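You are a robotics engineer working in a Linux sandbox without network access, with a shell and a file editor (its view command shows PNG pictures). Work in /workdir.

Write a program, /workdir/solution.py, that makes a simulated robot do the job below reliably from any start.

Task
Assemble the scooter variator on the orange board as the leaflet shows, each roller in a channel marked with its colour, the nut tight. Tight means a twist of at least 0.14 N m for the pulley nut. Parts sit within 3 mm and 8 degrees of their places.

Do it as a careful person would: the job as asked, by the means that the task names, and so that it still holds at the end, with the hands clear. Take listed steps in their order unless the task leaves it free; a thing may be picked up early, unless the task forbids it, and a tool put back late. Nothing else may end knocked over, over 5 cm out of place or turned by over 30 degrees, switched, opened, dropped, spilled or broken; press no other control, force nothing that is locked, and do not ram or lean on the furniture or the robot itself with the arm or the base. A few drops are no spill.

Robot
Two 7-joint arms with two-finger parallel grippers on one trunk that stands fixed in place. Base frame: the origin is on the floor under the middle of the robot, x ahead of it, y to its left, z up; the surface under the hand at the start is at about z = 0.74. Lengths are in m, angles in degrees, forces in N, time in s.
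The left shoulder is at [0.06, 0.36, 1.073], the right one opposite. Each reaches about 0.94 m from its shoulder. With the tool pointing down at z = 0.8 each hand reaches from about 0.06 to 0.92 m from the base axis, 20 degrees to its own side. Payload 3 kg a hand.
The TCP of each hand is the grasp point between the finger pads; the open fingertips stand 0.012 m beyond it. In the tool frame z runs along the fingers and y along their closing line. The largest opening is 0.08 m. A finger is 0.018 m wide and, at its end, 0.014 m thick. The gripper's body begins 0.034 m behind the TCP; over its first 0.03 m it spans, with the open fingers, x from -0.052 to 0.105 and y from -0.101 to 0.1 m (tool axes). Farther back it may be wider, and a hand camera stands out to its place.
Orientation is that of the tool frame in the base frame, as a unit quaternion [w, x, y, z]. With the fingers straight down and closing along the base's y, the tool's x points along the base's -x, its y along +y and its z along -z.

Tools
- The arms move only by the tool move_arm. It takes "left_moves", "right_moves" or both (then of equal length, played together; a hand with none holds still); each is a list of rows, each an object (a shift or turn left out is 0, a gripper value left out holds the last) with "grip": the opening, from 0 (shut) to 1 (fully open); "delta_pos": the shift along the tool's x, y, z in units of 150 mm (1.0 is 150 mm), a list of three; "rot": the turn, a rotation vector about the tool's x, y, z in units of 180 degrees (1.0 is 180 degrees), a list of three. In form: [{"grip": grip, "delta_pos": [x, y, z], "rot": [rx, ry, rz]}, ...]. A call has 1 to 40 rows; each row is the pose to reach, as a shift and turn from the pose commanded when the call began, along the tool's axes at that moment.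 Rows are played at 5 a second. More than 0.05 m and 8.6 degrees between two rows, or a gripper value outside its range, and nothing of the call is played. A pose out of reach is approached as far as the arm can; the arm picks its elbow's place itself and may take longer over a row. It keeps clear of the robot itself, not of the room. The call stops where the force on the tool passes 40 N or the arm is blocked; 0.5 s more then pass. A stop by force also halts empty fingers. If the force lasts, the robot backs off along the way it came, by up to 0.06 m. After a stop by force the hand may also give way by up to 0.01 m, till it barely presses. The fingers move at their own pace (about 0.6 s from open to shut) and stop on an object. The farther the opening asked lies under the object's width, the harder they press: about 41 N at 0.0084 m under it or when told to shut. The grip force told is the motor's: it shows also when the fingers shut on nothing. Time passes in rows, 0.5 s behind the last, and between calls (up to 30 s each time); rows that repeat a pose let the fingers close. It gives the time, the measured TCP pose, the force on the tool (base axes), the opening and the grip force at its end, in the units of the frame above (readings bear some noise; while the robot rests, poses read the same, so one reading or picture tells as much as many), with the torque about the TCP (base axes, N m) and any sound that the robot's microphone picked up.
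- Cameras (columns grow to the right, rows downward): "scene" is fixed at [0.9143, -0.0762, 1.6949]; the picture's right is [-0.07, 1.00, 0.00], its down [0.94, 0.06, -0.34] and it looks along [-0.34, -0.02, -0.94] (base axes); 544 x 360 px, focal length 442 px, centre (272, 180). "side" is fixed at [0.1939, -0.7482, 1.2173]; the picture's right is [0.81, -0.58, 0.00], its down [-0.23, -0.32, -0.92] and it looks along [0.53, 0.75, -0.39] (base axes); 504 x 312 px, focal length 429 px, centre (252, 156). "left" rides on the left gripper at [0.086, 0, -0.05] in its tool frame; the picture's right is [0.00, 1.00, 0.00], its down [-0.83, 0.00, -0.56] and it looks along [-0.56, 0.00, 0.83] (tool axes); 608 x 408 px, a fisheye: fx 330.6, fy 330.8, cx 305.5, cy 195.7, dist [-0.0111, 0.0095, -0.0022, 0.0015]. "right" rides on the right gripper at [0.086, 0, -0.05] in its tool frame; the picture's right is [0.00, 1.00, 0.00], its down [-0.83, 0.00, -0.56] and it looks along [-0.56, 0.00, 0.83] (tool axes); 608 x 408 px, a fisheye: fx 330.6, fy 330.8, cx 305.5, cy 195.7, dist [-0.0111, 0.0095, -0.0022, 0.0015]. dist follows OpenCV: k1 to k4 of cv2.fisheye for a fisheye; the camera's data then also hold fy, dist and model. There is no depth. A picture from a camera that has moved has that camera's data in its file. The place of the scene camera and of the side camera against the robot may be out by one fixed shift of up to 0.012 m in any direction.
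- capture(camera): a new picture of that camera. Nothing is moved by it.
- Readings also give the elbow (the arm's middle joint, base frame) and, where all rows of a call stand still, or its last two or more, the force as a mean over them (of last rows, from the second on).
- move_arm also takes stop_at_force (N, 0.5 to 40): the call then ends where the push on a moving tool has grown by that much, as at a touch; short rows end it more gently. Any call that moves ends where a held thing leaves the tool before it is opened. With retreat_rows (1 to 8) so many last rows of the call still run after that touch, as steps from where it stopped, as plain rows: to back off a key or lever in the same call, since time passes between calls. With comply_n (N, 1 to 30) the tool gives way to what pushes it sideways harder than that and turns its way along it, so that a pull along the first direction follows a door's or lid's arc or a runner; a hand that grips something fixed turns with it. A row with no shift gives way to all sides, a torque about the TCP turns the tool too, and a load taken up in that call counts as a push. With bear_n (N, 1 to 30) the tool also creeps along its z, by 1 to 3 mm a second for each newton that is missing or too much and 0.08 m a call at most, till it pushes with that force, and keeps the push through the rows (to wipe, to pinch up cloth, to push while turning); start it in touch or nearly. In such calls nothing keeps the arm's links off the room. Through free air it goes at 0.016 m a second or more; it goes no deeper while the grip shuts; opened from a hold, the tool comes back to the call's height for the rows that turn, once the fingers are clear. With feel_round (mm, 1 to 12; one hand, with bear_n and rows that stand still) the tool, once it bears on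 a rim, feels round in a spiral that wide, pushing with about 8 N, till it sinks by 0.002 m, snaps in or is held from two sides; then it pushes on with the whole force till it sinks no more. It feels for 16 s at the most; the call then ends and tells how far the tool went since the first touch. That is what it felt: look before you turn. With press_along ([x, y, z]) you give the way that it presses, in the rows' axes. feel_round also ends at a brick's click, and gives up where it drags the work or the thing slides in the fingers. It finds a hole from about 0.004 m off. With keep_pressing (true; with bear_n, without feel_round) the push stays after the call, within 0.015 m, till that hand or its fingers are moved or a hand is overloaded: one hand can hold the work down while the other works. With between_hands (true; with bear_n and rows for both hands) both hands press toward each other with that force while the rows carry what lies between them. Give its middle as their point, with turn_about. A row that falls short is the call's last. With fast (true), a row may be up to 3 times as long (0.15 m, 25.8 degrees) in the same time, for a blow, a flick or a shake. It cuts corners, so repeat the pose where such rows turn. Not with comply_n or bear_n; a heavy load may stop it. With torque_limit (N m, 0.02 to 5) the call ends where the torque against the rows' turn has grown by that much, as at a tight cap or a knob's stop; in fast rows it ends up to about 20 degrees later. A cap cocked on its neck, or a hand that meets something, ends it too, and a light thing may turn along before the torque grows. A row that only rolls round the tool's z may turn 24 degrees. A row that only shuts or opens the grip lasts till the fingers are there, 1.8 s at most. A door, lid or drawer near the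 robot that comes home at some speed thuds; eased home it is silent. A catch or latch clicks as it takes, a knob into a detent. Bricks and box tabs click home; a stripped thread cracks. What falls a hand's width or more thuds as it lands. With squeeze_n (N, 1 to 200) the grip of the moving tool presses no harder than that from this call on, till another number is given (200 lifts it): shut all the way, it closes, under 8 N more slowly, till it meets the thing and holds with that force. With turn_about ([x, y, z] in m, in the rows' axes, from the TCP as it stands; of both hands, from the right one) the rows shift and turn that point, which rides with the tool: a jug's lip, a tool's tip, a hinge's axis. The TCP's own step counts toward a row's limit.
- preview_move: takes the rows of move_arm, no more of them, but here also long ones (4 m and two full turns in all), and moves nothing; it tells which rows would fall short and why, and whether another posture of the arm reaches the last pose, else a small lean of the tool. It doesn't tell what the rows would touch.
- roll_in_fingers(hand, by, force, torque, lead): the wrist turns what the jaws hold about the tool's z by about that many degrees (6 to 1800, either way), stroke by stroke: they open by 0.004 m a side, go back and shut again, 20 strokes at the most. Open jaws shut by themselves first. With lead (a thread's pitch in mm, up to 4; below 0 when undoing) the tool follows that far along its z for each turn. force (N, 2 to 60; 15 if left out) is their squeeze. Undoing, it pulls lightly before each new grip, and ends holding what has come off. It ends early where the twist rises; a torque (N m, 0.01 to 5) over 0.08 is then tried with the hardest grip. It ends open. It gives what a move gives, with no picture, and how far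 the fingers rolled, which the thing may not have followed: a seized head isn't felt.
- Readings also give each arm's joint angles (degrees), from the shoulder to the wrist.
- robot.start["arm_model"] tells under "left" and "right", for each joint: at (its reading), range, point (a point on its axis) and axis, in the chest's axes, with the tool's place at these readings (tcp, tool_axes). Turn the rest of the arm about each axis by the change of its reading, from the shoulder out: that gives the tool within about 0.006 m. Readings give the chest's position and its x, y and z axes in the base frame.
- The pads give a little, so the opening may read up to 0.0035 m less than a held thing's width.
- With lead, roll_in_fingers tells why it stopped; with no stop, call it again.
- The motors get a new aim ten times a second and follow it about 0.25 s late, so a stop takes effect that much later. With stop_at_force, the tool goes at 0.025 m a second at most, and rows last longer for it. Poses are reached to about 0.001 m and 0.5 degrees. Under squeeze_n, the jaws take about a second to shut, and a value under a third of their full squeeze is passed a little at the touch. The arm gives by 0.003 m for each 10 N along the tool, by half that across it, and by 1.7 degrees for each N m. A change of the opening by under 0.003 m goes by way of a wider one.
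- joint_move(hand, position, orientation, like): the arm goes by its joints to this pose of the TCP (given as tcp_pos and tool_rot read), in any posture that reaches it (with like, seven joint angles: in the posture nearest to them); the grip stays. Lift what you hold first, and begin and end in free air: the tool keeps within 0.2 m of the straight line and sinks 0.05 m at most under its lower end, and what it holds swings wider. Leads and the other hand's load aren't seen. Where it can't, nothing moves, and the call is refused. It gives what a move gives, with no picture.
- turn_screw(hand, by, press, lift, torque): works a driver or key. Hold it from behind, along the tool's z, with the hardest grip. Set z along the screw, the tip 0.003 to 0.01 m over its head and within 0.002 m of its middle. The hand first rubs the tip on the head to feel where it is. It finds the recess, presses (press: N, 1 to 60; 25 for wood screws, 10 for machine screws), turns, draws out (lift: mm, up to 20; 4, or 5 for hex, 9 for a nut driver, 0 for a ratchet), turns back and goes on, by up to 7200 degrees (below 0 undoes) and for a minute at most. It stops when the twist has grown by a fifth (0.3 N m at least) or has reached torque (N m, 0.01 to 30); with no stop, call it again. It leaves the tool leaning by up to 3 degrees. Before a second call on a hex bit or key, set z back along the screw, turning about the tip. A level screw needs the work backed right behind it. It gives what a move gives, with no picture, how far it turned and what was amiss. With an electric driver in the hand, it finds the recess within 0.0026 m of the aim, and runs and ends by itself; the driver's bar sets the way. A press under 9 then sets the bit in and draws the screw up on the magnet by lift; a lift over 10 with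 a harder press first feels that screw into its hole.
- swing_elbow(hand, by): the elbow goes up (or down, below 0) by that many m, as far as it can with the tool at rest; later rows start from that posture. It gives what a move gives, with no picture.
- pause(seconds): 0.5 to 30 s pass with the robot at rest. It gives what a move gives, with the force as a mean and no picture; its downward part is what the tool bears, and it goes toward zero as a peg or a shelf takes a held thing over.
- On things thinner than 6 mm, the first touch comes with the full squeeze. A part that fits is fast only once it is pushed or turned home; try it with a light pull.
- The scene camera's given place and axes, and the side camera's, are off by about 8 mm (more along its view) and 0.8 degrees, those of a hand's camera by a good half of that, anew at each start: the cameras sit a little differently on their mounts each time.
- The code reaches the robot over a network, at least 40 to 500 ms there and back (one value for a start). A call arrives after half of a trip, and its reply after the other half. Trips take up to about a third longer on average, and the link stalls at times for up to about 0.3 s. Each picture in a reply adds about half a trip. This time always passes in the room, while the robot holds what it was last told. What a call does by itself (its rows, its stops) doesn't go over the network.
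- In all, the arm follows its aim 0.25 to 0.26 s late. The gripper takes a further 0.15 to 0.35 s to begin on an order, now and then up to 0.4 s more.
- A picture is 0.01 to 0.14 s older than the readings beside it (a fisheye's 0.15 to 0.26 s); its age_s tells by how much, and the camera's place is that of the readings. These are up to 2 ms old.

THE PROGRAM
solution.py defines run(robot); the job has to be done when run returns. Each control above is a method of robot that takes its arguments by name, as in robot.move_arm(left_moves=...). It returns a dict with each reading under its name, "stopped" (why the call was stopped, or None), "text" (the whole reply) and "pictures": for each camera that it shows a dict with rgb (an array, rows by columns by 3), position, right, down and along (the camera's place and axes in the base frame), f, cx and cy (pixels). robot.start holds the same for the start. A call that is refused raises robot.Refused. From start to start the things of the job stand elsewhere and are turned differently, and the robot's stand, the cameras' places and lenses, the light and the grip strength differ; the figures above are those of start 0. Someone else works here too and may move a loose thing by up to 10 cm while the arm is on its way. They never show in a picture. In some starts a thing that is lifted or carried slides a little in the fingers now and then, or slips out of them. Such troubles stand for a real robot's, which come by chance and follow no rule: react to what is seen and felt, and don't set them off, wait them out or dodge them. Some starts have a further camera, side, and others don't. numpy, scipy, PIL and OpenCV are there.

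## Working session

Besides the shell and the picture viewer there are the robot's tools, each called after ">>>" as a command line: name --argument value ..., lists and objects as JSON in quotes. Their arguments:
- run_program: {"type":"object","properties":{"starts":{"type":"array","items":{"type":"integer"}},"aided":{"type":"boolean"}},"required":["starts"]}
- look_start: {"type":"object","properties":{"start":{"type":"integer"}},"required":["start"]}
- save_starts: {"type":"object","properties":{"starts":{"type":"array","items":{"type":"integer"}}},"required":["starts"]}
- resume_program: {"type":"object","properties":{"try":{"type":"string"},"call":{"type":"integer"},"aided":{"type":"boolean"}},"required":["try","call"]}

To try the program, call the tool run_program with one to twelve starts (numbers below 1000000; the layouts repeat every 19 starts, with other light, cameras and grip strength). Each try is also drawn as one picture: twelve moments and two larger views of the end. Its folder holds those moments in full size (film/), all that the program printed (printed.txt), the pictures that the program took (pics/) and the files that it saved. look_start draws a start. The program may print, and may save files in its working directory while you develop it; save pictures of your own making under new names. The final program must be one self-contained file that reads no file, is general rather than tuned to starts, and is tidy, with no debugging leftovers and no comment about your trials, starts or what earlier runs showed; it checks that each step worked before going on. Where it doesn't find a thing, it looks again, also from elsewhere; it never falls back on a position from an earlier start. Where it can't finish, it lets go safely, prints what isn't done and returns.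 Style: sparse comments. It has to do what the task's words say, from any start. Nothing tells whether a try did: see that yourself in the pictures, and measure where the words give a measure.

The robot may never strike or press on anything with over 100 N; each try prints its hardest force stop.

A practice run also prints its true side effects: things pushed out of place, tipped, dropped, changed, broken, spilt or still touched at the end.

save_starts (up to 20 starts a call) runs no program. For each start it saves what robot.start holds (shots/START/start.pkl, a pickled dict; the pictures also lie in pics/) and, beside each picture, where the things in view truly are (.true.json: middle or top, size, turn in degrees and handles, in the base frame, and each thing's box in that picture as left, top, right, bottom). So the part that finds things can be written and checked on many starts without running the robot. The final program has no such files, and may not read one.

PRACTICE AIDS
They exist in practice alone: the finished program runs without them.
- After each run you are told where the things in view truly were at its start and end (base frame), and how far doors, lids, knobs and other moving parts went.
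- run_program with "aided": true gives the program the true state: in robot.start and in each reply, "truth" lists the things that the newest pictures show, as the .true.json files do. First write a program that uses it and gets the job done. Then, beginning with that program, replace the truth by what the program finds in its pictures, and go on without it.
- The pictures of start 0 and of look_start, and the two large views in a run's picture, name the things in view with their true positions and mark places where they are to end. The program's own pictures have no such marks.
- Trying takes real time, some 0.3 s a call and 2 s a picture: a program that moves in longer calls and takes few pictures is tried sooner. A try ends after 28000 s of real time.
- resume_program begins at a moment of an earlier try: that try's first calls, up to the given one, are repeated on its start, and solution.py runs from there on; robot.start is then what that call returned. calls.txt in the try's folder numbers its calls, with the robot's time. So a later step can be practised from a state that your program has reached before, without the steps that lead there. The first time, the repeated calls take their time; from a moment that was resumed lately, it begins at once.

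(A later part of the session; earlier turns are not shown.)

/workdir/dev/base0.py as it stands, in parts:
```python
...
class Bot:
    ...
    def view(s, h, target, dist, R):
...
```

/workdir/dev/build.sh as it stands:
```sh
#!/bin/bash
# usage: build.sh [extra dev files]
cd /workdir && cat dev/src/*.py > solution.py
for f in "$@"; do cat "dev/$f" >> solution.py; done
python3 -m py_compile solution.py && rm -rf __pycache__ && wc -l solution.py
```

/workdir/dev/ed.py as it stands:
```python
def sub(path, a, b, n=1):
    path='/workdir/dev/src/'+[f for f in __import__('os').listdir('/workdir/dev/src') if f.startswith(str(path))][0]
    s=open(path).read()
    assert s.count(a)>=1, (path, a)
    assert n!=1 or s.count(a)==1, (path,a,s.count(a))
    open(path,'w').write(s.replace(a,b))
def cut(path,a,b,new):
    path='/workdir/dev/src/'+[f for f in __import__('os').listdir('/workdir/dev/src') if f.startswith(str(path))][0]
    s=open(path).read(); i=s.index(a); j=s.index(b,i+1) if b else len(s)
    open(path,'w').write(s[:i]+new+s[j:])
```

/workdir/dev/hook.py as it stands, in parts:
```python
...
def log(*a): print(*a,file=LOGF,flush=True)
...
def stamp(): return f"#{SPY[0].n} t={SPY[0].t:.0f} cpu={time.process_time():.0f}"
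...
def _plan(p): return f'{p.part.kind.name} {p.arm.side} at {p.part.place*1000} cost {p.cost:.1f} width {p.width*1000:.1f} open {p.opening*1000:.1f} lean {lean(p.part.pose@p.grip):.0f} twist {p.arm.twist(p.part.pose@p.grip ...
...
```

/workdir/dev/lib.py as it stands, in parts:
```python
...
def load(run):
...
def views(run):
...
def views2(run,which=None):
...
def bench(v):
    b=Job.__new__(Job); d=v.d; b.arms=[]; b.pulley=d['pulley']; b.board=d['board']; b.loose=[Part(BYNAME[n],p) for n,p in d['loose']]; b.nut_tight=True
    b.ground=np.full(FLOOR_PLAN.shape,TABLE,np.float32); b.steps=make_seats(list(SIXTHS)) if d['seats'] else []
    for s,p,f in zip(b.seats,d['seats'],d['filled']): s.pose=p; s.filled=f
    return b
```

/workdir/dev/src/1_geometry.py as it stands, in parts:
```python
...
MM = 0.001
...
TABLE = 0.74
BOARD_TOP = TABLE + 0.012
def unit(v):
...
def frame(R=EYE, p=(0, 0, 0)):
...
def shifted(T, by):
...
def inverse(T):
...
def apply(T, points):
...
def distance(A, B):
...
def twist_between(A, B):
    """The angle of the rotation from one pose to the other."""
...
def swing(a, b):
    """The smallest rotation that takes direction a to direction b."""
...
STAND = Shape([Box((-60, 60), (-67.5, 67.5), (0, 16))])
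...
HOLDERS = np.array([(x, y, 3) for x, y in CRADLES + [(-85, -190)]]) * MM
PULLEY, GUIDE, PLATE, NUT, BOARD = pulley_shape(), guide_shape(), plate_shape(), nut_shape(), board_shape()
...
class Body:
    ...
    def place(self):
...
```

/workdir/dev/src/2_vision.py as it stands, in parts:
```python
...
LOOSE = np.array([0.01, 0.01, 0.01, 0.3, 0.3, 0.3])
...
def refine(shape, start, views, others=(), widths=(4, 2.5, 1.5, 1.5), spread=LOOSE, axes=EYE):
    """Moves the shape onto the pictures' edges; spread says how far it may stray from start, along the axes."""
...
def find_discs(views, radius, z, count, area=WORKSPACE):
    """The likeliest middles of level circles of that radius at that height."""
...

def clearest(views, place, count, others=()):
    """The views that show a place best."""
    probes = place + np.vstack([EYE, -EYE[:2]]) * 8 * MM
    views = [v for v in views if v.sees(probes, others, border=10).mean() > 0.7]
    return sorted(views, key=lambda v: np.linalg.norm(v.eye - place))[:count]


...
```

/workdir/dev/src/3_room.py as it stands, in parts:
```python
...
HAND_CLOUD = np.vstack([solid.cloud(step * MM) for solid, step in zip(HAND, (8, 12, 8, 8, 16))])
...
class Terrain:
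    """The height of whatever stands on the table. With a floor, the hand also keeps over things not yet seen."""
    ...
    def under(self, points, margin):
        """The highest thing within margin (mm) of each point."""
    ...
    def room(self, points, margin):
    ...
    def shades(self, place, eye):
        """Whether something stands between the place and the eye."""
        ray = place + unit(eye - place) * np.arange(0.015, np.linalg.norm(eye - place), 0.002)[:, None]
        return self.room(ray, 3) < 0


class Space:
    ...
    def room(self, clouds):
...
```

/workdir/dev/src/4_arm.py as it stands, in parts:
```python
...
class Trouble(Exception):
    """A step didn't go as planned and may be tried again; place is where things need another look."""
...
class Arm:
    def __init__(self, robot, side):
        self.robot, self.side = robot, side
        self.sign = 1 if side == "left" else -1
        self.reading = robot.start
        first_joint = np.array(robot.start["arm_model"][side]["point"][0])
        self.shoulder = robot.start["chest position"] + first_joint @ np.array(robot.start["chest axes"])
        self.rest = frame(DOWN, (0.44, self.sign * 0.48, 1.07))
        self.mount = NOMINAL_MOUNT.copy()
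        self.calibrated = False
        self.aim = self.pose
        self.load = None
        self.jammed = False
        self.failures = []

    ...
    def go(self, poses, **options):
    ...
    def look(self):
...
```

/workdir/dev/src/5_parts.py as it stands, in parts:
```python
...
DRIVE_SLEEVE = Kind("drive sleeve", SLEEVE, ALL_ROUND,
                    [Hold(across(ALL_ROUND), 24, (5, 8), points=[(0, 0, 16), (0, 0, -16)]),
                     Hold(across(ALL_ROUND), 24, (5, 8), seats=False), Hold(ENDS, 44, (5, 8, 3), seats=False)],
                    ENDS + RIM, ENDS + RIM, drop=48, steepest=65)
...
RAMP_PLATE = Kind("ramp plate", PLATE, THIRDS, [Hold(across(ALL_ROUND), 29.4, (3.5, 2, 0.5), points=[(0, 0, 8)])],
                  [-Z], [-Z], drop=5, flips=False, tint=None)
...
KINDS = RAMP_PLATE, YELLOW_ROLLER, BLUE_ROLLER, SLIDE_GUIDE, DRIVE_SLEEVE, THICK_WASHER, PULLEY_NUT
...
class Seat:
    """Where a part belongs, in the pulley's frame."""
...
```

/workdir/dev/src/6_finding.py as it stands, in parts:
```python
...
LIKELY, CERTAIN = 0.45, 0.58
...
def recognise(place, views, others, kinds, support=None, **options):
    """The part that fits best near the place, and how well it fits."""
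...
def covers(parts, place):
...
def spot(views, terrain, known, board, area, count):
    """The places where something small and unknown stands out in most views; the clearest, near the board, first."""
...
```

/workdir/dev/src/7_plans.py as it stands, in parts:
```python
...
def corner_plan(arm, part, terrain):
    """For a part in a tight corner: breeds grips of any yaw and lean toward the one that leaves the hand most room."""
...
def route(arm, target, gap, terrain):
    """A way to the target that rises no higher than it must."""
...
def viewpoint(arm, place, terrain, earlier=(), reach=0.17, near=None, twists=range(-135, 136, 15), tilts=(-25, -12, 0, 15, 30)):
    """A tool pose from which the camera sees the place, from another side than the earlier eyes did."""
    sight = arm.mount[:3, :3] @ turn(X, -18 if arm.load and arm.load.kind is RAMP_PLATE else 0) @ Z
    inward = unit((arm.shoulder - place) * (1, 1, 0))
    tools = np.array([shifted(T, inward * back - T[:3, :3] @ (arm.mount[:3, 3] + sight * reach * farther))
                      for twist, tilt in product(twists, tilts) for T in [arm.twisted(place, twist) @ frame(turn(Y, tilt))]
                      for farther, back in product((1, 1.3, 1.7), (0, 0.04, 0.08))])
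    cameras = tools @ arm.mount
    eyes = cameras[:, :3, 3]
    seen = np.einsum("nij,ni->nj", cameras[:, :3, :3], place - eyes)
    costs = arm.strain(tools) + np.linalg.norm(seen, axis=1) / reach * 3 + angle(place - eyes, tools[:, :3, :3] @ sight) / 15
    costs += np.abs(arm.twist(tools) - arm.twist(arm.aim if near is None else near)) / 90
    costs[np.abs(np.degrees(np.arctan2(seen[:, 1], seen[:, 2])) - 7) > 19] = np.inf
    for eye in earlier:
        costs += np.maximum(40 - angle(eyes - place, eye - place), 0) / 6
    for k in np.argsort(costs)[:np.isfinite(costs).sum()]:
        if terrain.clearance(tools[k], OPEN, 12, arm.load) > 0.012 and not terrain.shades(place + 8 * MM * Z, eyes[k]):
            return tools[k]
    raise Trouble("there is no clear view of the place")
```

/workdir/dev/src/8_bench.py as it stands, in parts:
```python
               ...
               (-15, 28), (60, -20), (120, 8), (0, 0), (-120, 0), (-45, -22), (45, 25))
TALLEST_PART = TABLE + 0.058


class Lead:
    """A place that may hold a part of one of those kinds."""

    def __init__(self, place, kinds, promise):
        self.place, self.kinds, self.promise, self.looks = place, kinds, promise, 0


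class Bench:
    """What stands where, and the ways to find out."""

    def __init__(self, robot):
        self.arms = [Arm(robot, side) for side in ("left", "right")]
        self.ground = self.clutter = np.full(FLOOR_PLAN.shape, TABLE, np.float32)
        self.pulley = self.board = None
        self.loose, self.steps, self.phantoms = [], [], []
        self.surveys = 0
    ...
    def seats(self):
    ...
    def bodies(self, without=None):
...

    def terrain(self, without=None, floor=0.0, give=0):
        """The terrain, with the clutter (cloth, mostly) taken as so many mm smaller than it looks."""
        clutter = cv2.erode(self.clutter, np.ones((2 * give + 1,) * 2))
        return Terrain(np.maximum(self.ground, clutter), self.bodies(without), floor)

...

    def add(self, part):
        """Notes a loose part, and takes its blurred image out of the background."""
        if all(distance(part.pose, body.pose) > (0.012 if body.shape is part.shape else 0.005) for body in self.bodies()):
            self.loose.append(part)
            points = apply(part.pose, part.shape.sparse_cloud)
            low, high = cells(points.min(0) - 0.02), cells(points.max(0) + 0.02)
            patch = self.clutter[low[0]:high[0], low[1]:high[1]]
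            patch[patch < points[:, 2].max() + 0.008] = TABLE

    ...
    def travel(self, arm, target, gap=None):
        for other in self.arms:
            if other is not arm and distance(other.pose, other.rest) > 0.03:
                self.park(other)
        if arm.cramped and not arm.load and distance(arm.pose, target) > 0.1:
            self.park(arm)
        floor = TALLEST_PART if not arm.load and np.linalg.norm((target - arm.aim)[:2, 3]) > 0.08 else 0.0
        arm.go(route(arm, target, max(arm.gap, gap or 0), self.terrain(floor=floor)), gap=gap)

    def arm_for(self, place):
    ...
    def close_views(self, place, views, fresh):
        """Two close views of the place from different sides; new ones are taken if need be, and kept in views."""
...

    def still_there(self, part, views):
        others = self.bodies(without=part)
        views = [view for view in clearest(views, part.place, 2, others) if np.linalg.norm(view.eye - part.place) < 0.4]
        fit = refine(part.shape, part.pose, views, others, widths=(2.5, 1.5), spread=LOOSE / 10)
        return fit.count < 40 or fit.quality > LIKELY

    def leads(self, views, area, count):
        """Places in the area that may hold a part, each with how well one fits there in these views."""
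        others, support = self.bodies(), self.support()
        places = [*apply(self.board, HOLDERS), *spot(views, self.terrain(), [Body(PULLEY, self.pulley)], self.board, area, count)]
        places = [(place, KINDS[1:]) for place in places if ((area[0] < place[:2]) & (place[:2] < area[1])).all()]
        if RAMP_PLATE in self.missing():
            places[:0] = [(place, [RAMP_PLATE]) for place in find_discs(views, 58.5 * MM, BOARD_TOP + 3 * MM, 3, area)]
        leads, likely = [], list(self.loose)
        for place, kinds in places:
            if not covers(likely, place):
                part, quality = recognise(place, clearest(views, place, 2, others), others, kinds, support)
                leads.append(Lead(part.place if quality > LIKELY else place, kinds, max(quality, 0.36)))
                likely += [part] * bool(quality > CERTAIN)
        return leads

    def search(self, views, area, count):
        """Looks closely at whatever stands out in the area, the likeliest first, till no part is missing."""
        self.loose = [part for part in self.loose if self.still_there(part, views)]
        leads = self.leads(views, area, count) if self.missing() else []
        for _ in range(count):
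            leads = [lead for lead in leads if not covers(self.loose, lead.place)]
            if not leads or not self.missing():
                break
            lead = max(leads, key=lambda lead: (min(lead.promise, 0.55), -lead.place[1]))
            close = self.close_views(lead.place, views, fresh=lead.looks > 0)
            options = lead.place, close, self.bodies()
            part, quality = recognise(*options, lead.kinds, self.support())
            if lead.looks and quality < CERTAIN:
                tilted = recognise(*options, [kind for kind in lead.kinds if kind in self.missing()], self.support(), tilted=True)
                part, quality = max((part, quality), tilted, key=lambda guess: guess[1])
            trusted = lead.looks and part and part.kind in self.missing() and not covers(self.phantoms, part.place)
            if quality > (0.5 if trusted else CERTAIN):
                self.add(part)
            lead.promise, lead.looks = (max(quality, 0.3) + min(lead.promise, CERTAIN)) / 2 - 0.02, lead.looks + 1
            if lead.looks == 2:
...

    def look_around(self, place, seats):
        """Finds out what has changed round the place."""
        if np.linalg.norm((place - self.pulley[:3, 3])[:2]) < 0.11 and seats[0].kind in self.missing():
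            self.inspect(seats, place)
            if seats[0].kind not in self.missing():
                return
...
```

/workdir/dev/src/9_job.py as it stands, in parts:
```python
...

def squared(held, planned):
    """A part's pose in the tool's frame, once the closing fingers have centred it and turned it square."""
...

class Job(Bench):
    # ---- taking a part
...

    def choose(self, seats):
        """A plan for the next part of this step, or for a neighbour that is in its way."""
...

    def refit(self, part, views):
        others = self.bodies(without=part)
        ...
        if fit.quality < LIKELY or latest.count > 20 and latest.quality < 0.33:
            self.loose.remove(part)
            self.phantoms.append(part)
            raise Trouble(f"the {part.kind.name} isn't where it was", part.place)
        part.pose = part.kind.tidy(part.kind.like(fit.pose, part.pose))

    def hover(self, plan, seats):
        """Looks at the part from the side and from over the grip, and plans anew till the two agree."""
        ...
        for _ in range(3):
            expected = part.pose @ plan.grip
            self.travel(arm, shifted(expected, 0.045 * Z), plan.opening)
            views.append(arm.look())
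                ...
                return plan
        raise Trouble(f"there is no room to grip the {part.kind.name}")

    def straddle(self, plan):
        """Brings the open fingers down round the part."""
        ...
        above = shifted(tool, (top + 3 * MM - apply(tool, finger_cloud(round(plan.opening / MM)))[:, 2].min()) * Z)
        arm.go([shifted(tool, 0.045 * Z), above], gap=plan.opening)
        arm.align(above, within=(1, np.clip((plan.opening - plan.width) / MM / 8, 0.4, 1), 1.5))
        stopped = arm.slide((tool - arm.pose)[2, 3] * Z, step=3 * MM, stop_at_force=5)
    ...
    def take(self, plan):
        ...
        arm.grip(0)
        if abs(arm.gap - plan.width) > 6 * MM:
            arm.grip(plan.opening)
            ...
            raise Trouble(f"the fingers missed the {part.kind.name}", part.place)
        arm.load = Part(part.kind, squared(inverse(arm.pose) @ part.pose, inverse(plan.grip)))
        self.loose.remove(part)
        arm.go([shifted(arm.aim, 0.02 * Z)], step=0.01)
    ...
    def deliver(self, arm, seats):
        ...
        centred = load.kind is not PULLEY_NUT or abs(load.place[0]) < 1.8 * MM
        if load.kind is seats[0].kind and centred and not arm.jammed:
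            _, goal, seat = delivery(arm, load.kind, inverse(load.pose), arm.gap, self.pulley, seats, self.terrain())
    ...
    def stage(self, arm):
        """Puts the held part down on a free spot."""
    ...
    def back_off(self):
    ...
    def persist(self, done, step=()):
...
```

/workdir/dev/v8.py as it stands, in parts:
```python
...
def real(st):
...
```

```bash
cd /workdir/dev; cat > v9.py <<'E'
from v8 import *
def survey_views(st,run='019'):
    D=pickle.load(open(f'/workdir/runs/{run}_start{st}/views.pkl','rb')); n=next(i for i,d in enumerate(D) if d['board'] is not None)
    return views2(f'{run}_start{st}',range(n))[:n]
if __name__=='__main__':
  for st in (0,5,7,10,12,13,14,17,18):
    b=real(st); V=survey_views(st); pl=[q for q in b.loose if q.kind is RAMP_PLATE][0]; sl=[q for q in b.loose if q.kind is DRIVE_SLEEVE][0]
    def rank(C,p): 
        d=[np.linalg.norm((c-p)[:2]) for c in C]; k=int(np.argmin(d)); return f'{k}:{d[k]*1000:.0f}'
    t=time.time()
    print(st,'plate z',round(pl.place[2]*1000),[rank(find_discs(V,.0585,z,12),pl.place) for z in (TABLE+.003,BOARD_TOP+.003,BOARD_TOP+.012)],
       'boss',[rank(find_discs(V,.0147,z+.01,30),pl.place) for z in (TABLE+.003,BOARD_TOP+.003,BOARD_TOP+.012)],
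       'sleeve z',round(sl.place[2]*1000),[rank(find_discs(V,.010,z,30),sl.place) for z in (TABLE+.044,BOARD_TOP+.044)],round(time.time()-t),flush=True)
E
python3 v9.py
```

```text
0 plate z 740 ['1:2', '0:282', '0:278'] boss ['12:4', '15:167', '29:205'] sleeve z 774 ['5:4', '0:0'] 36
5 plate z 762 ['0:1', '0:10', '0:4'] boss ['15:8', '7:3', '7:6'] sleeve z 775 ['13:12', '0:1'] 37
7 plate z 740 ['5:0', '6:183', '9:295'] boss ['17:4', '2:192', '4:198'] sleeve z 774 ['0:8', '0:1'] 39
10 plate z 761 ['0:1', '0:5', '0:1'] boss ['4:8', '0:1', '0:3'] sleeve z 758 ['18:29', '28:35'] 35
12 plate z 753 ['0:9', '0:1', '0:9'] boss ['0:2', '2:5', '3:11'] sleeve z 762 ['1:1', '21:16'] 36
13 plate z 740 ['2:1', '5:149', '8:149'] boss ['12:2', '5:180', '3:178'] sleeve z 763 ['13:1', '22:194'] 37
14 plate z 762 ['0:1', '0:6', '0:3'] boss ['10:10', '5:2', '2:5'] sleeve z 774 ['16:57', '0:4'] 32
17 plate z 753 ['0:7', '0:0', '0:6'] boss ['2:0', '4:3', '6:5'] sleeve z 774 ['27:10', '0:2'] 33
18 plate z 762 ['0:1', '0:5', '0:1'] boss ['5:8', '2:1', '0:4'] sleeve z 762 ['1:2', '23:99'] 34
```

```bash
cd /workdir/dev; python3 - <<'E'
from ed import *
# leads
cut(8,'class Lead:','class Bench:','''class Lead:
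    """A place that may hold a part."""

    def __init__(self, place, promise):
        self.place, self.promise, self.looks = place, promise, 0


''')
cut(8,'    def still_there(','    def look_around(','''    def still_there(self, part, views):
        others = self.bodies(without=part)
        views = [view for view in clearest(views, part.place, 2, others) if np.linalg.norm(view.eye - part.place) < 0.4]
        fit = refine(part.shape, part.pose, views, others, widths=(2.5, 1.5), spread=LOOSE / 10)
        return fit.count < 40 or fit.quality > 0.38

    def leads(self, views, area, count):
        """Places in the area that may hold a part, each with how well one fits there in these views."""
        others, support = self.bodies(), self.support()
        places = [(place, [kind]) for kind, radius, height in DISCS if kind in self.missing()
                  for place in find_discs(views, radius * MM, TABLE + height * MM, 7 if kind is RAMP_PLATE else 2, area)]
        spots = spot(views, self.terrain(), [Body(PULLEY, self.pulley)], self.board, area, count)
        places += [(place, KINDS[1:]) for place in [*apply(self.board, HOLDERS), *spots]]
        leads, likely = [], list(self.loose)
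        for place, kinds in places:
            free = np.linalg.norm((place - self.hub)[:2]) > 0.065 and support.under(place, 1) < TALLEST_PART
            if free and inside(area, place) and not covers(likely, place):
                part, quality = recognise(place, clearest(views, place, 2, others), others, kinds, support)
                leads.append(Lead(part.place if quality > LIKELY else place, max(quality, 0.36)))
                likely += [part] * bool(quality > CERTAIN)
        return leads

    def search(self, views, area, count):
        """Looks closely at whatever stands out in the area, the likeliest first, till no part is missing."""
        self.loose = [part for part in self.loose if not inside(area, part.place) or self.still_there(part, views)]
        leads = self.leads(views, area, count) if self.missing() else []
        for _ in range(count):
            leads, missing = [lead for lead in leads if not covers(self.loose, lead.place)], self.missing()
            if not leads or not missing:
                break
            lead = max(leads, key=lambda lead: (min(lead.promise, 0.55), -lead.place[1]))
            options = lead.place, self.close_views(lead.place, views, fresh=lead.looks > 0), self.bodies()
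            part, quality = recognise(*options, KINDS if RAMP_PLATE in missing else KINDS[1:], self.support())
            if lead.looks and quality < CERTAIN:
                tilted = recognise(*options, list(missing), self.support(), tilted=True)
                part, quality = max((part, quality), tilted, key=lambda guess: guess[1])
            trusted = lead.looks and part and part.kind in missing and not covers(self.phantoms, part.place)
            if quality > (0.5 if trusted else CERTAIN):
                self.add(part)
            lead.promise, lead.looks = (max(quality, 0.3) + min(lead.promise, CERTAIN)) / 2 - 0.02, lead.looks + 1
            if lead.looks == 2:
                leads.remove(lead)

''')
sub(8,'''TALLEST_PART = TABLE + 0.058
''','''TALLEST_PART = TABLE + 0.058
# Parts that show a level circle: its radius and its height over the table.
DISCS = (RAMP_PLATE, 58.5, 19), (RAMP_PLATE, 58.5, 3), (DRIVE_SLEEVE, 10, 56), (DRIVE_SLEEVE, 10, 44)
''')
sub(2,'''def clearest(''','''def inside(area, place):
    return ((area[0] < place[:2]) & (place[:2] < area[1])).all()


def clearest(''')
cut(8,'    def terrain(self','    def add(','''    def landscape(self, give):
        """The heights of all but the parts, with the clutter (cloth, mostly) taken as so many mm smaller than it looks."""
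        return np.maximum(self.ground, cv2.erode(self.clutter, np.ones((2 * give + 1,) * 2)))

    def terrain(self, without=None, floor=0.0, give=0):
        return Terrain(self.landscape(give), self.bodies(without), floor)

    def support(self):
        """What a loose part may lie on."""
        return Terrain(self.landscape(22), [Body(STAND, self.pulley), Body(BOARD, self.board)] + self.loose)

''')
sub(8,'''        arm.go(route(arm, target, max(arm.gap, gap or 0), self.terrain(floor=floor)), gap=gap)
''','''        terrain, widest = self.terrain(floor=floor), max(arm.gap, gap or 0)
        way = route(arm, target, widest, terrain)
        if terrain.room(apply(target, HAND_CLOUD), 10) < 0:
            arm.go(way[:-1], gap=gap)
            way = way[-1:]
        arm.go(way, gap=gap, **({"stop_at_force": 10} if len(way) == 1 else {}))
''')
sub(3,'''        ray = place + unit(eye - place) * np.arange(0.015, np.linalg.norm(eye - place), 0.002)[:, None]
''','''        start = np.append(place[:2], max(place[2] + 8 * MM, self.under(place, 3) - 8 * MM))
        ray = start + unit(eye - start) * np.arange(0.015, np.linalg.norm(eye - start), 0.002)[:, None]
''')
sub(7,'terrain.shades(place + 8 * MM * Z, eyes[k])','terrain.shades(place, eyes[k])')
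# job
cut(9,'def squared(','class Job','''def squared(held, plan):
    """A part's pose in the tool's frame, once the closing fingers have centred it and turned it square."""
    R = swing(held[:3, :3] @ plan.closing, Y) @ held[:3, :3]
    return frame(R, (held[0, 3], inverse(plan.grip)[1, 3], held[2, 3]))


''')
cut(9,'    def choose(','    def refit(','''    def corner(self, part, arms, gives=(0, 8, 16, 24)):
        """A plan for a part that no plain grip reaches; if need be, the hand brushes the clutter."""
        arm = min(arms, key=lambda arm: np.linalg.norm(part.place - arm.shoulder))
        for give in gives:
            plan = corner_plan(arm, part, self.terrain(without=part, give=give))
            if plan and plan.room > (-MM if give == 24 else 2.5 * MM):
                return plan
        return None

    def choose(self, seats):
        """A plan for the next part of this step, or for a neighbour that is in its way."""
        parts = [part for part in self.loose if part.kind is seats[0].kind]
        plan = self.plan(parts, seats, self.arms)
        for part in parts:
            plan = plan or self.corner(part, self.arms, gives=[0])
        for part, other in sorted(product(parts, self.loose), key=lambda pair: distance(pair[0].pose, pair[1].pose)):
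            if other not in parts and distance(part.pose, other.pose) < 0.07 + other.shape.radius:
                plan = plan or self.plan([other], [], self.arms)
        for part in parts:
            plan = plan or self.corner(part, self.arms, gives=(8, 16, 24))
        if not plan:
            self.doubt(parts[0], "lies where there is no room to grip it")
        return plan

    def doubt(self, part, reason):
        self.loose.remove(part)
        self.phantoms.append(part)
        raise Trouble(f"the {part.kind.name} {reason}", part.place)

''')
sub(9,'''            self.loose.remove(part)
            self.phantoms.append(part)
            raise Trouble(f"the {part.kind.name} isn't where it was", part.place)
''','''            self.doubt(part, "isn't where it was")
''')
cut(9,'''            expected = part.pose @ plan.grip
            self.travel''','''        raise Trouble(f"there is no room to grip the {part.kind.name}")''','''            expected, before = part.pose @ plan.grip, part.pose
            self.travel(arm, shifted(expected, 0.045 * Z), plan.opening)
            views.append(arm.look())
            self.refit(part, views)
            if plan.room is not None and distance(part.pose, before) < 2.5 * MM and twist_between(part.pose, before) < 7:
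                plan.grip = inverse(part.pose) @ shifted(expected, (part.pose - before)[:3, 3])
                return plan
            plan = self.plan([part], seats if part.kind is seats[0].kind else [], [arm]) or self.corner(part, [arm])
            if not plan:
                break
            if distance(part.pose @ plan.grip, expected) < 0.015 and twist_between(part.pose @ plan.grip, expected) < 18:
                return plan
''')
sub(9,'''        arm.go([shifted(tool, 0.045 * Z), above], gap=plan.opening)
''','''        arm.go([shifted(tool, 0.045 * Z), above], gap=plan.opening, **({} if plan.room is None else {"stop_at_force": 10}))
''')
sub(9,"abs(arm.gap - plan.width) > 6 * MM","abs(arm.gap - plan.width) > 7 * MM")
sub(9,'''squared(inverse(arm.pose) @ part.pose, inverse(plan.grip)))
''','''squared(inverse(arm.pose) @ part.pose, plan))
        arm.regrip = plan.room is not None
''')
sub(9,'arm.jammed','arm.regrip',n=3)
sub(4,'self.jammed','self.regrip')
E
grep -n "jammed\|\.ground" src/*.py lib.py hook.py; cat > run4.py <<'E'


# DEV: only clear the tight corners
def _assemble_corners(s):
    s.persist(lambda: s.steps)
    pickle.dump((s.board,s.ground,s.clutter,s.pulley,[(p.kind.name,p.pose) for p in s.loose]),open('state.pkl','wb'))
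    for p in sorted(s.loose,key=lambda p:p.kind is not DRIVE_SLEEVE):
        if 'roller' in p.kind.name: continue
        for attempt in range(3):
            try:
                keep=s.loose; s.loose=[q for q in keep if 'roller' not in q.kind.name]
                plain=s.plan([p],[],s.arms); s.loose=keep
                if plain or p not in s.loose: break
                plan=s.corner(p,s.arms); log('CORNER',stamp(),plan and (_plan(plan),plan.room))
                if not plan: break
                plan=s.hover(plan,[Seat(p.kind,None)] if False else [q for q in s.seats if q.kind is p.kind]); s.straddle(plan); plan.arm.look(); s.take(plan); plan.arm.look(); s.stage(plan.arm); plan.arm.look()
                break
            except Trouble as e:
                print(e); s.back_off()
_assemble=_assemble_corners
E
cd ..; dev/build.sh hook.py run4.py; sed -i 's/b.ground=np.full(FLOOR_PLAN.shape,TABLE,np.float32);/b.ground=b.clutter=np.full(FLOOR_PLAN.shape,TABLE,np.float32);/' dev/lib.py
```

```text
src/8_bench.py:29:        self.ground = self.clutter = np.full(FLOOR_PLAN.shape, TABLE, np.float32)
src/8_bench.py:50:        return np.maximum(self.ground, cv2.erode(self.clutter, np.ones((2 * give + 1,) * 2)))
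src/8_bench.py:200:        self.ground, self.clutter = fixtures(self.board, leaflet), background(pairs, self.pulley, leaflet)
lib.py:47:    b.ground=np.full(FLOOR_PLAN.shape,TABLE,np.float32); b.steps=make_seats(list(SIXTHS)) if d['seats'] else []
2121 solution.py
```

>>> run_program --starts '[19,24,26,29,31,33,36,37,27]' --aided true

```text
start 19: the program ran to its end; ended at 522 s after 237 calls; force stops 0; side effects: none; picture: runs/020_start19/film.png
truly, at the start (base frame, m): variator pulley middle [0.751, -0.102, 0.804], turned -102.0 degrees; yellow roller middle [0.66, 0.14, 0.763], turned 180.0 degrees; blue roller middle [0.73, 0.14, 0.763], turned 180.0 degrees; yellow roller middle [0.66, 0.082, 0.763], turned 180.0 degrees; blue roller middle [0.73, 0.082, 0.763], turned 180.0 degrees; yellow roller middle [0.66, 0.024, 0.763], turned 180.0 degrees; blue roller middle [0.73, 0.024, 0.763], turned 180.0 degrees; slide guide middle [0.613, -0.044, 0.759], turned 159.0 degrees; slide guide middle [0.857, -0.161, 0.759], turned 127.0 degrees; slide guide middle [0.602, 0.034, 0.759], turned -131.0 degrees; drive sleeve middle [0.672, -0.388, 0.774], turned -177.0 degrees; ramp plate middle [0.472, -0.131, 0.746], turned -161.0 degrees; thick washer middle [0.645, -0.295, 0.762], turned -90.0 degrees; pulley nut middle [0.783, -0.367, 0.757], turned 146.0 degrees; orange job board middle [0.73, -0.105, 0.753], turned -90.0 degrees; orange t-shirt middle [0.858, 0.297, 0.784]
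truly, at the end (base frame, m): variator pulley middle [0.751, -0.102, 0.804], turned -102.0 degrees; yellow roller middle [0.66, 0.14, 0.763], turned 180.0 degrees; blue roller middle [0.73, 0.14, 0.763], turned -180.0 degrees; yellow roller middle [0.66, 0.082, 0.763], turned 180.0 degrees; blue roller middle [0.73, 0.082, 0.763], turned 180.0 degrees; yellow roller middle [0.66, 0.024, 0.763], turned 180.0 degrees; blue roller middle [0.73, 0.024, 0.763], turned 180.0 degrees; slide guide middle [0.613, -0.044, 0.759], turned 159.0 degrees; slide guide middle [0.513, -0.259, 0.747], turned -35.0 degrees; slide guide middle [0.602, 0.034, 0.759], turned -131.0 degrees; drive sleeve middle [0.672, -0.388, 0.774], turned -177.0 degrees; ramp plate middle [0.472, -0.131, 0.746], turned -161.0 degrees; thick washer middle [0.645, -0.295, 0.762], turned -90.0 degrees; pulley nut middle [0.783, -0.367, 0.757], turned 146.0 degrees; folded orange t-shirt middle [0.534, 0.641, 0.769], turned -89.0 degrees; folded orange t-shirt middle [0.551, 0.646, 0.749], turned -91.0 degrees
truly, parts that move: green flat box left front ear turns from 90 (shut) to 0 (open) degrees: -0 at the start, -0 to -0 on the way, -0 at the end
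the variator is assembled and the nut is tight

start 24: the program ran to its end; ended at 808 s after 281 calls; force stops 0; side effects: none; picture: runs/020_start24/film.png
truly, at the start (base frame, m): variator pulley middle [0.561, -0.102, 0.799], turned 60.0 degrees; yellow roller middle [0.66, 0.14, 0.763], turned -180.0 degrees; blue roller middle [0.731, 0.14, 0.763], turned -180.0 degrees; yellow roller middle [0.661, 0.082, 0.763], turned -180.0 degrees; blue roller middle [0.731, 0.082, 0.763], turned -180.0 degrees; yellow roller middle [0.661, 0.024, 0.763], turned -180.0 degrees; blue roller middle [0.731, 0.024, 0.763], turned -180.0 degrees; slide guide middle [0.885, 0.166, 0.747], turned -136.0 degrees; slide guide middle [0.751, 0.177, 0.759], turned -99.0 degrees; slide guide middle [0.804, -0.066, 0.759], turned -117.0 degrees; drive sleeve middle [0.819, -0.106, 0.774], turned -43.0 degrees; ramp plate middle [0.776, -0.28, 0.767], turned -90.0 degrees; thick washer middle [0.645, -0.295, 0.762], turned -90.0 degrees; pulley nut middle [0.788, -0.38, 0.757], turned -56.0 degrees; orange t-shirt middle [0.858, 0.298, 0.784]; orange job board middle [0.73, -0.105, 0.753], turned -90.0 degrees
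truly, at the end (base frame, m): variator pulley middle [0.561, -0.102, 0.799], turned 60.0 degrees; yellow roller middle [0.66, 0.14, 0.763], turned -180.0 degrees; blue roller middle [0.731, 0.14, 0.763], turned -180.0 degrees; yellow roller middle [0.661, 0.082, 0.763], turned -180.0 degrees; blue roller middle [0.731, 0.082, 0.763], turned -180.0 degrees; yellow roller middle [0.661, 0.024, 0.763], turned -180.0 degrees; blue roller middle [0.731, 0.024, 0.763], turned -180.0 degrees; slide guide middle [0.885, 0.166, 0.747], turned -136.0 degrees; slide guide middle [0.751, 0.177, 0.759], turned -99.0 degrees; slide guide middle [0.804, -0.066, 0.759], turned -117.0 degrees; drive sleeve middle [0.819, -0.106, 0.774], turned -43.0 degrees; ramp plate middle [0.776, -0.28, 0.767], turned -90.0 degrees; thick washer middle [0.645, -0.295, 0.762], turned -90.0 degrees; pulley nut middle [0.788, -0.38, 0.757], turned -56.0 degrees; folded orange t-shirt middle [0.533, 0.641, 0.769], turned -89.0 degrees; folded orange t-shirt middle [0.55, 0.646, 0.749], turned -91.0 degrees
truly, parts that move: green flat box left front ear turns from 90 (shut) to 0 (open) degrees: -0 at the start, -0 to -0 on the way, -0 at the end
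the pulley wasn't found; trying again
the slide guide isn't where it was
the variator is assembled and the nut is tight

start 26: the program ran to its end; ended at 753 s after 286 calls; force stops 0; side effects: none; picture: runs/020_start26/film.png
truly, at the start (base frame, m): variator pulley middle [0.702, 0.034, 0.804], turned -88.0 degrees; yellow roller middle [0.61, 0.29, 0.763], turned -180.0 degrees; blue roller middle [0.68, 0.29, 0.763], turned -180.0 degrees; yellow roller middle [0.61, 0.232, 0.763], turned -180.0 degrees; blue roller middle [0.68, 0.232, 0.763], turned -180.0 degrees; yellow roller middle [0.61, 0.174, 0.763], turned -180.0 degrees; blue roller middle [0.68, 0.174, 0.763], turned -180.0 degrees; slide guide middle [0.792, 0.067, 0.759], turned 2.0 degrees; slide guide middle [0.833, -0.056, 0.747], turned -97.0 degrees; slide guide middle [0.625, 0.139, 0.759], turned -1.0 degrees; drive sleeve middle [0.763, 0.171, 0.774], turned -44.0 degrees; ramp plate middle [0.424, -0.23, 0.746], turned -156.0 degrees; thick washer middle [0.595, -0.145, 0.762], turned -90.0 degrees; pulley nut middle [0.681, -0.237, 0.757], turned -168.0 degrees; orange t-shirt middle [0.808, 0.448, 0.784]; orange job board middle [0.68, 0.045, 0.753], turned -90.0 degrees
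truly, at the end (base frame, m): variator pulley middle [0.702, 0.034, 0.804], turned -88.0 degrees; yellow roller middle [0.61, 0.29, 0.763], turned -180.0 degrees; blue roller middle [0.68, 0.29, 0.763], turned -180.0 degrees; yellow roller middle [0.61, 0.232, 0.763], turned -180.0 degrees; blue roller middle [0.68, 0.232, 0.763], turned -180.0 degrees; yellow roller middle [0.61, 0.174, 0.763], turned -180.0 degrees; blue roller middle [0.68, 0.174, 0.763], turned -180.0 degrees; slide guide middle [0.476, 0.02, 0.747], turned -91.0 degrees; slide guide middle [0.476, -0.056, 0.747], turned 74.0 degrees; slide guide middle [0.625, 0.139, 0.759], turned -1.0 degrees; drive sleeve middle [0.763, 0.171, 0.774], turned -44.0 degrees; ramp plate middle [0.424, -0.23, 0.746], turned -156.0 degrees; thick washer middle [0.595, -0.145, 0.762], turned -90.0 degrees; pulley nut middle [0.681, -0.237, 0.757], turned -168.0 degrees; spark plug carton middle [0.565, -0.48, 0.751], turned -90.0 degrees; green flat box left front ear middle [0.401, -0.589, 0.741], turned to -0.0 degrees (shut 90.0, open 0.0)
truly, parts that move: green flat box left front ear turns from 90 (shut) to 0 (open) degrees: -0 at the start, -0 to -0 on the way, -0 at the end
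the variator is assembled and the nut is tight

start 29: the program ran to its end; ended at 592 s after 236 calls; force stops 0; side effects: none; picture: runs/020_start29/film.png
truly, at the start (base frame, m): variator pulley middle [0.63, 0.095, 0.804], turned -90.0 degrees; yellow roller middle [0.56, 0.34, 0.763], turned -180.0 degrees; blue roller middle [0.63, 0.34, 0.763], turned -180.0 degrees; yellow roller middle [0.56, 0.282, 0.763], turned -180.0 degrees; blue roller middle [0.63, 0.282, 0.763], turned -180.0 degrees; yellow roller middle [0.56, 0.224, 0.763], turned -180.0 degrees; blue roller middle [0.63, 0.224, 0.763], turned -180.0 degrees; slide guide middle [0.606, 0.438, 0.747], turned 76.0 degrees; slide guide middle [0.76, 0.258, 0.759], turned -5.0 degrees; slide guide middle [0.753, 0.102, 0.759], turned -23.0 degrees; drive sleeve middle [0.787, 0.164, 0.756], turned -89.0 degrees; ramp plate middle [0.675, -0.08, 0.767], turned -90.0 degrees; thick washer middle [0.545, -0.095, 0.762], turned -90.0 degrees; pulley nut middle [0.442, 0.126, 0.745], turned 131.0 degrees; orange job board middle [0.63, 0.095, 0.753], turned -90.0 degrees; spark plug carton middle [0.515, -0.43, 0.751], turned -90.0 degrees
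truly, at the end (base frame, m): variator pulley middle [0.63, 0.095, 0.804], turned -90.0 degrees; yellow roller middle [0.56, 0.34, 0.763], turned -180.0 degrees; blue roller middle [0.63, 0.34, 0.763], turned -180.0 degrees; yellow roller middle [0.56, 0.282, 0.763], turned -180.0 degrees; blue roller middle [0.63, 0.282, 0.763], turned -180.0 degrees; yellow roller middle [0.56, 0.224, 0.763], turned -180.0 degrees; blue roller middle [0.63, 0.224, 0.763], turned -180.0 degrees; slide guide middle [0.606, 0.438, 0.747], turned 76.0 degrees; slide guide middle [0.76, 0.258, 0.759], turned -5.0 degrees; slide guide middle [0.753, 0.102, 0.759], turned -23.0 degrees; drive sleeve middle [0.421, 0.041, 0.752], turned -132.0 degrees; ramp plate middle [0.675, -0.08, 0.767], turned -90.0 degrees; thick washer middle [0.545, -0.095, 0.762], turned -90.0 degrees; pulley nut middle [0.442, 0.126, 0.745], turned 131.0 degrees; spark plug carton middle [0.515, -0.43, 0.751], turned -90.0 degrees; green flat box left side middle [0.459, -0.539, 0.741], turned to 0.0 degrees (shut 90.0, open 0.0)
truly, parts that move: green flat box left side turns from 90 (shut) to 0 (open) degrees: 0 at the start, 0 to 0 on the way, 0 at the end
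the variator is assembled and the nut is tight

start 31: the program ran to its end; ended at 545 s after 254 calls; force stops 0; side effects: none; picture: runs/020_start31/film.png
truly, at the start (base frame, m): variator pulley middle [0.689, -0.089, 0.804], turned -167.0 degrees; yellow roller middle [0.609, 0.24, 0.763], turned 0.0 degrees; blue roller middle [0.679, 0.24, 0.763], turned 0.0 degrees; yellow roller middle [0.609, 0.182, 0.763], turned 0.0 degrees; blue roller middle [0.679, 0.182, 0.763], turned 0.0 degrees; yellow roller middle [0.61, 0.124, 0.763], turned 0.0 degrees; blue roller middle [0.68, 0.124, 0.763], turned 0.0 degrees; slide guide middle [0.56, 0.239, 0.759], turned 179.0 degrees; slide guide middle [0.656, 0.297, 0.747], turned 114.0 degrees; slide guide middle [0.644, -0.201, 0.759], turned 74.0 degrees; drive sleeve middle [0.523, -0.31, 0.762], turned 91.0 degrees; ramp plate middle [0.738, -0.276, 0.758], turned 177.0 degrees; thick washer middle [0.595, -0.195, 0.762], turned -90.0 degrees; pulley nut middle [0.578, -0.007, 0.757], turned 109.0 degrees; orange job board middle [0.68, -0.005, 0.753], turned -90.0 degrees; brake pad carton middle [0.635, -0.53, 0.751], turned -90.0 degrees
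truly, at the end (base frame, m): variator pulley middle [0.689, -0.089, 0.804], turned -167.0 degrees; yellow roller middle [0.609, 0.24, 0.763], turned 0.0 degrees; blue roller middle [0.679, 0.24, 0.763], turned 0.0 degrees; yellow roller middle [0.609, 0.182, 0.763], turned 0.0 degrees; blue roller middle [0.679, 0.182, 0.763], turned 0.0 degrees; yellow roller middle [0.61, 0.124, 0.763], turned 0.0 degrees; blue roller middle [0.68, 0.124, 0.763], turned 0.0 degrees; slide guide middle [0.56, 0.239, 0.759], turned 179.0 degrees; slide guide middle [0.458, 0.299, 0.747], turned 143.0 degrees; slide guide middle [0.644, -0.201, 0.759], turned 74.0 degrees; drive sleeve middle [0.523, -0.31, 0.762], turned 91.0 degrees; ramp plate middle [0.738, -0.276, 0.758], turned 177.0 degrees; thick washer middle [0.595, -0.195, 0.762], turned -90.0 degrees; pulley nut middle [0.578, -0.007, 0.757], turned 109.0 degrees; spark plug carton middle [0.565, -0.53, 0.751], turned -90.0 degrees; green flat box left front ear middle [0.401, -0.639, 0.741], turned to -0.0 degrees (shut 90.0, open 0.0)
truly, parts that move: green flat box left front ear turns from 90 (shut) to 0 (open) degrees: -0 at the start, -0 to -0 on the way, -0 at the end
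the variator is assembled and the nut is tight

start 33: the program ran to its end; ended at 604 s after 232 calls; force stops 0; side effects: none; picture: runs/020_start33/film.png
truly, at the start (base frame, m): variator pulley middle [0.652, 0.049, 0.804], turned 18.0 degrees; yellow roller middle [0.66, 0.29, 0.763], turned -180.0 degrees; blue roller middle [0.73, 0.29, 0.763], turned -180.0 degrees; yellow roller middle [0.66, 0.232, 0.763], turned -180.0 degrees; blue roller middle [0.73, 0.232, 0.763], turned -180.0 degrees; yellow roller middle [0.66, 0.174, 0.763], turned -180.0 degrees; blue roller middle [0.73, 0.174, 0.763], turned -180.0 degrees; slide guide middle [0.56, 0.191, 0.747], turned 109.0 degrees; slide guide middle [0.654, 0.35, 0.747], turned -37.0 degrees; slide guide middle [0.815, 0.11, 0.759], turned -80.0 degrees; drive sleeve middle [0.857, 0.102, 0.774], turned -73.0 degrees; ramp plate middle [0.775, -0.13, 0.767], turned -90.0 degrees; thick washer middle [0.645, -0.145, 0.762], turned -90.0 degrees; pulley nut middle [0.494, -0.022, 0.745], turned -123.0 degrees; orange job board middle [0.73, 0.045, 0.753], turned -90.0 degrees
truly, at the end (base frame, m): variator pulley middle [0.652, 0.049, 0.804], turned 18.0 degrees; yellow roller middle [0.66, 0.29, 0.763], turned -180.0 degrees; blue roller middle [0.73, 0.29, 0.763], turned -180.0 degrees; yellow roller middle [0.66, 0.232, 0.763], turned -180.0 degrees; blue roller middle [0.73, 0.232, 0.763], turned -180.0 degrees; yellow roller middle [0.66, 0.174, 0.763], turned -180.0 degrees; blue roller middle [0.73, 0.174, 0.763], turned -180.0 degrees; slide guide middle [0.56, 0.191, 0.747], turned 109.0 degrees; slide guide middle [0.51, 0.299, 0.747], turned -46.0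 degrees; slide guide middle [0.815, 0.11, 0.759], turned -80.0 degrees; drive sleeve middle [0.857, 0.102, 0.774], turned -73.0 degrees; ramp plate middle [0.775, -0.13, 0.767], turned -90.0 degrees; thick washer middle [0.645, -0.145, 0.762], turned -90.0 degrees; pulley nut middle [0.494, -0.022, 0.745], turned -123.0 degrees; green flat box left front ear middle [0.451, -0.589, 0.741], turned to -0.0 degrees (shut 90.0, open 0.0); spark plug carton middle [0.615, -0.48, 0.751], turned -90.0 degrees
truly, parts that move: green flat box left front ear turns from 90 (shut) to 0 (open) degrees: -0 at the start, -0 to -0 on the way, -0 at the end
the variator is assembled and the nut is tight

start 36: the program ran to its end; ended at 636 s after 252 calls; force stops 0; side effects: none; picture: runs/020_start36/film.png
truly, at the start (base frame, m): variator pulley middle [0.452, -0.103, 0.799], turned -128.0 degrees; yellow roller middle [0.561, 0.14, 0.763], turned -180.0 degrees; blue roller middle [0.631, 0.14, 0.763], turned -180.0 degrees; yellow roller middle [0.561, 0.082, 0.763], turned 180.0 degrees; blue roller middle [0.631, 0.082, 0.763], turned -180.0 degrees; yellow roller middle [0.561, 0.024, 0.763], turned -180.0 degrees; blue roller middle [0.631, 0.024, 0.763], turned 180.0 degrees; slide guide middle [0.601, 0.202, 0.747], turned -112.0 degrees; slide guide middle [0.803, 0.152, 0.747], turned -144.0 degrees; slide guide middle [0.558, 0.176, 0.759], turned -42.0 degrees; drive sleeve middle [0.609, -0.023, 0.774], turned 176.0 degrees; ramp plate middle [0.658, -0.164, 0.758], turned -131.0 degrees; thick washer middle [0.545, -0.295, 0.762], turned -90.0 degrees; pulley nut middle [0.663, -0.405, 0.751], turned -144.0 degrees; orange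 t-shirt middle [0.758, 0.297, 0.784]; orange job board middle [0.63, -0.105, 0.753], turned -90.0 degrees
truly, at the end (base frame, m): variator pulley middle [0.452, -0.103, 0.799], turned -128.0 degrees; yellow roller middle [0.561, 0.14, 0.763], turned -180.0 degrees; blue roller middle [0.631, 0.14, 0.763], turned -180.0 degrees; yellow roller middle [0.561, 0.082, 0.763], turned 180.0 degrees; blue roller middle [0.631, 0.082, 0.763], turned -180.0 degrees; yellow roller middle [0.561, 0.024, 0.763], turned -180.0 degrees; blue roller middle [0.631, 0.024, 0.763], turned 180.0 degrees; slide guide middle [0.601, 0.202, 0.747], turned -112.0 degrees; slide guide middle [0.494, 0.302, 0.747], turned 121.0 degrees; slide guide middle [0.558, 0.176, 0.759], turned -42.0 degrees; drive sleeve middle [0.609, -0.023, 0.774], turned 176.0 degrees; ramp plate middle [0.658, -0.164, 0.758], turned -131.0 degrees; thick washer middle [0.545, -0.295, 0.762], turned -90.0 degrees; pulley nut middle [0.42, 0.299, 0.745], turned 44.0 degrees; folded orange t-shirt middle [0.434, 0.641, 0.769], turned -89.0 degrees; folded orange t-shirt middle [0.451, 0.646, 0.749], turned -91.0 degrees
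truly, parts that move: green flat box left back ear turns from 90 (shut) to 0 (open) degrees: 0 at the start, 0 to 0 on the way, 0 at the end
the washer isn't where it was
the variator is assembled and the nut is tight

start 37: the program ran to its end; ended at 489 s after 190 calls; force stops 0; side effects: none; picture: runs/020_start37/film.png
truly, at the start (base frame, m): variator pulley middle [0.704, 0.011, 0.804], turned -80.0 degrees; yellow roller middle [0.56, 0.24, 0.763], turned -180.0 degrees; blue roller middle [0.63, 0.24, 0.763], turned -180.0 degrees; yellow roller middle [0.56, 0.182, 0.763], turned -180.0 degrees; blue roller middle [0.63, 0.182, 0.763], turned -180.0 degrees; yellow roller middle [0.56, 0.124, 0.763], turned -180.0 degrees; blue roller middle [0.63, 0.124, 0.763], turned -180.0 degrees; slide guide middle [0.601, 0.315, 0.747], turned 1.0 degrees; slide guide middle [0.786, 0.254, 0.747], turned 73.0 degrees; slide guide middle [0.584, -0.174, 0.759], turned 28.0 degrees; drive sleeve middle [0.478, -0.099, 0.762], turned 103.0 degrees; ramp plate middle [0.675, -0.18, 0.767], turned -90.0 degrees; thick washer middle [0.545, -0.195, 0.762], turned -90.0 degrees; pulley nut middle [0.36, -0.31, 0.745], turned 158.0 degrees; orange t-shirt middle [0.758, 0.398, 0.784]; spark plug carton middle [0.515, -0.53, 0.751], turned -90.0 degrees
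truly, at the end (base frame, m): variator pulley middle [0.704, 0.011, 0.804], turned -80.0 degrees; yellow roller middle [0.56, 0.24, 0.763], turned -180.0 degrees; blue roller middle [0.63, 0.24, 0.763], turned -180.0 degrees; yellow roller middle [0.56, 0.182, 0.763], turned -180.0 degrees; blue roller middle [0.63, 0.182, 0.763], turned -180.0 degrees; yellow roller middle [0.56, 0.124, 0.763], turned -180.0 degrees; blue roller middle [0.63, 0.124, 0.763], turned -180.0 degrees; slide guide middle [0.601, 0.315, 0.747], turned 1.0 degrees; slide guide middle [0.531, 0.04, 0.759], turned -124.0 degrees; slide guide middle [0.584, -0.174, 0.759], turned 28.0 degrees; drive sleeve middle [0.478, -0.099, 0.762], turned 103.0 degrees; ramp plate middle [0.675, -0.18, 0.767], turned -90.0 degrees; thick washer middle [0.545, -0.195, 0.762], turned -90.0 degrees; pulley nut middle [0.36, -0.31, 0.745], turned 158.0 degrees; spark plug carton middle [0.515, -0.53, 0.751], turned -90.0 degrees; brake pad carton middle [0.585, -0.53, 0.751], turned -90.0 degrees
the variator is assembled and the nut is tight

start 27: the program ran to its end; ended at 434 s after 178 calls; force stops 0; side effects: none; picture: runs/020_start27/film.png
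truly, at the start (base frame, m): variator pulley middle [0.738, 0.084, 0.804], turned -79.0 degrees; yellow roller middle [0.61, 0.34, 0.763], turned -180.0 degrees; blue roller middle [0.68, 0.34, 0.763], turned -180.0 degrees; yellow roller middle [0.61, 0.282, 0.763], turned -180.0 degrees; blue roller middle [0.68, 0.282, 0.763], turned -180.0 degrees; yellow roller middle [0.61, 0.224, 0.763], turned -180.0 degrees; blue roller middle [0.68, 0.224, 0.763], turned -180.0 degrees; slide guide middle [0.784, 0.291, 0.759], turned -94.0 degrees; slide guide middle [0.831, 0.391, 0.747], turned -19.0 degrees; slide guide middle [0.548, 0.032, 0.759], turned -134.0 degrees; drive sleeve middle [0.517, -0.129, 0.762], turned 58.0 degrees; ramp plate middle [0.725, -0.08, 0.767], turned -90.0 degrees; thick washer middle [0.595, -0.095, 0.762], turned -90.0 degrees; pulley nut middle [0.573, 0.077, 0.757], turned 150.0 degrees; orange job board middle [0.68, 0.095, 0.753], turned -90.0 degrees; spark plug carton middle [0.565, -0.43, 0.751], turned -90.0 degrees
truly, at the end (base frame, m): variator pulley middle [0.738, 0.084, 0.804], turned -79.0 degrees; yellow roller middle [0.61, 0.34, 0.763], turned -180.0 degrees; blue roller middle [0.68, 0.34, 0.763], turned -180.0 degrees; yellow roller middle [0.61, 0.282, 0.763], turned -180.0 degrees; blue roller middle [0.68, 0.282, 0.763], turned -180.0 degrees; yellow roller middle [0.61, 0.224, 0.763], turned -180.0 degrees; blue roller middle [0.68, 0.224, 0.763], turned -180.0 degrees; slide guide middle [0.784, 0.291, 0.759], turned -94.0 degrees; slide guide middle [0.831, 0.391, 0.747], turned -19.0 degrees; slide guide middle [0.548, 0.032, 0.759], turned -134.0 degrees; drive sleeve middle [0.517, -0.129, 0.762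], turned 58.0 degrees; ramp plate middle [0.725, -0.08, 0.767], turned -90.0 degrees; thick washer middle [0.595, -0.095, 0.762], turned -90.0 degrees; pulley nut middle [0.573, 0.077, 0.757], turned 150.0 degrees; green flat box left front ear middle [0.401, -0.539, 0.741], turned to -0.0 degrees (shut 90.0, open 0.0); green flat box left side middle [0.509, -0.539, 0.741], turned to 0.0 degrees (shut 90.0, open 0.0)
truly, parts that move: green flat box left front ear turns from 90 (shut) to 0 (open) degrees: -0 at the start, -0 to -0 on the way, -0 at the end; green flat box left side turns from 90 (shut) to 0 (open) degrees: 0 at the start, 0 to 0 on the way, 0 at the end
the slide guide isn't where it was
the variator is assembled and the nut is tight
```

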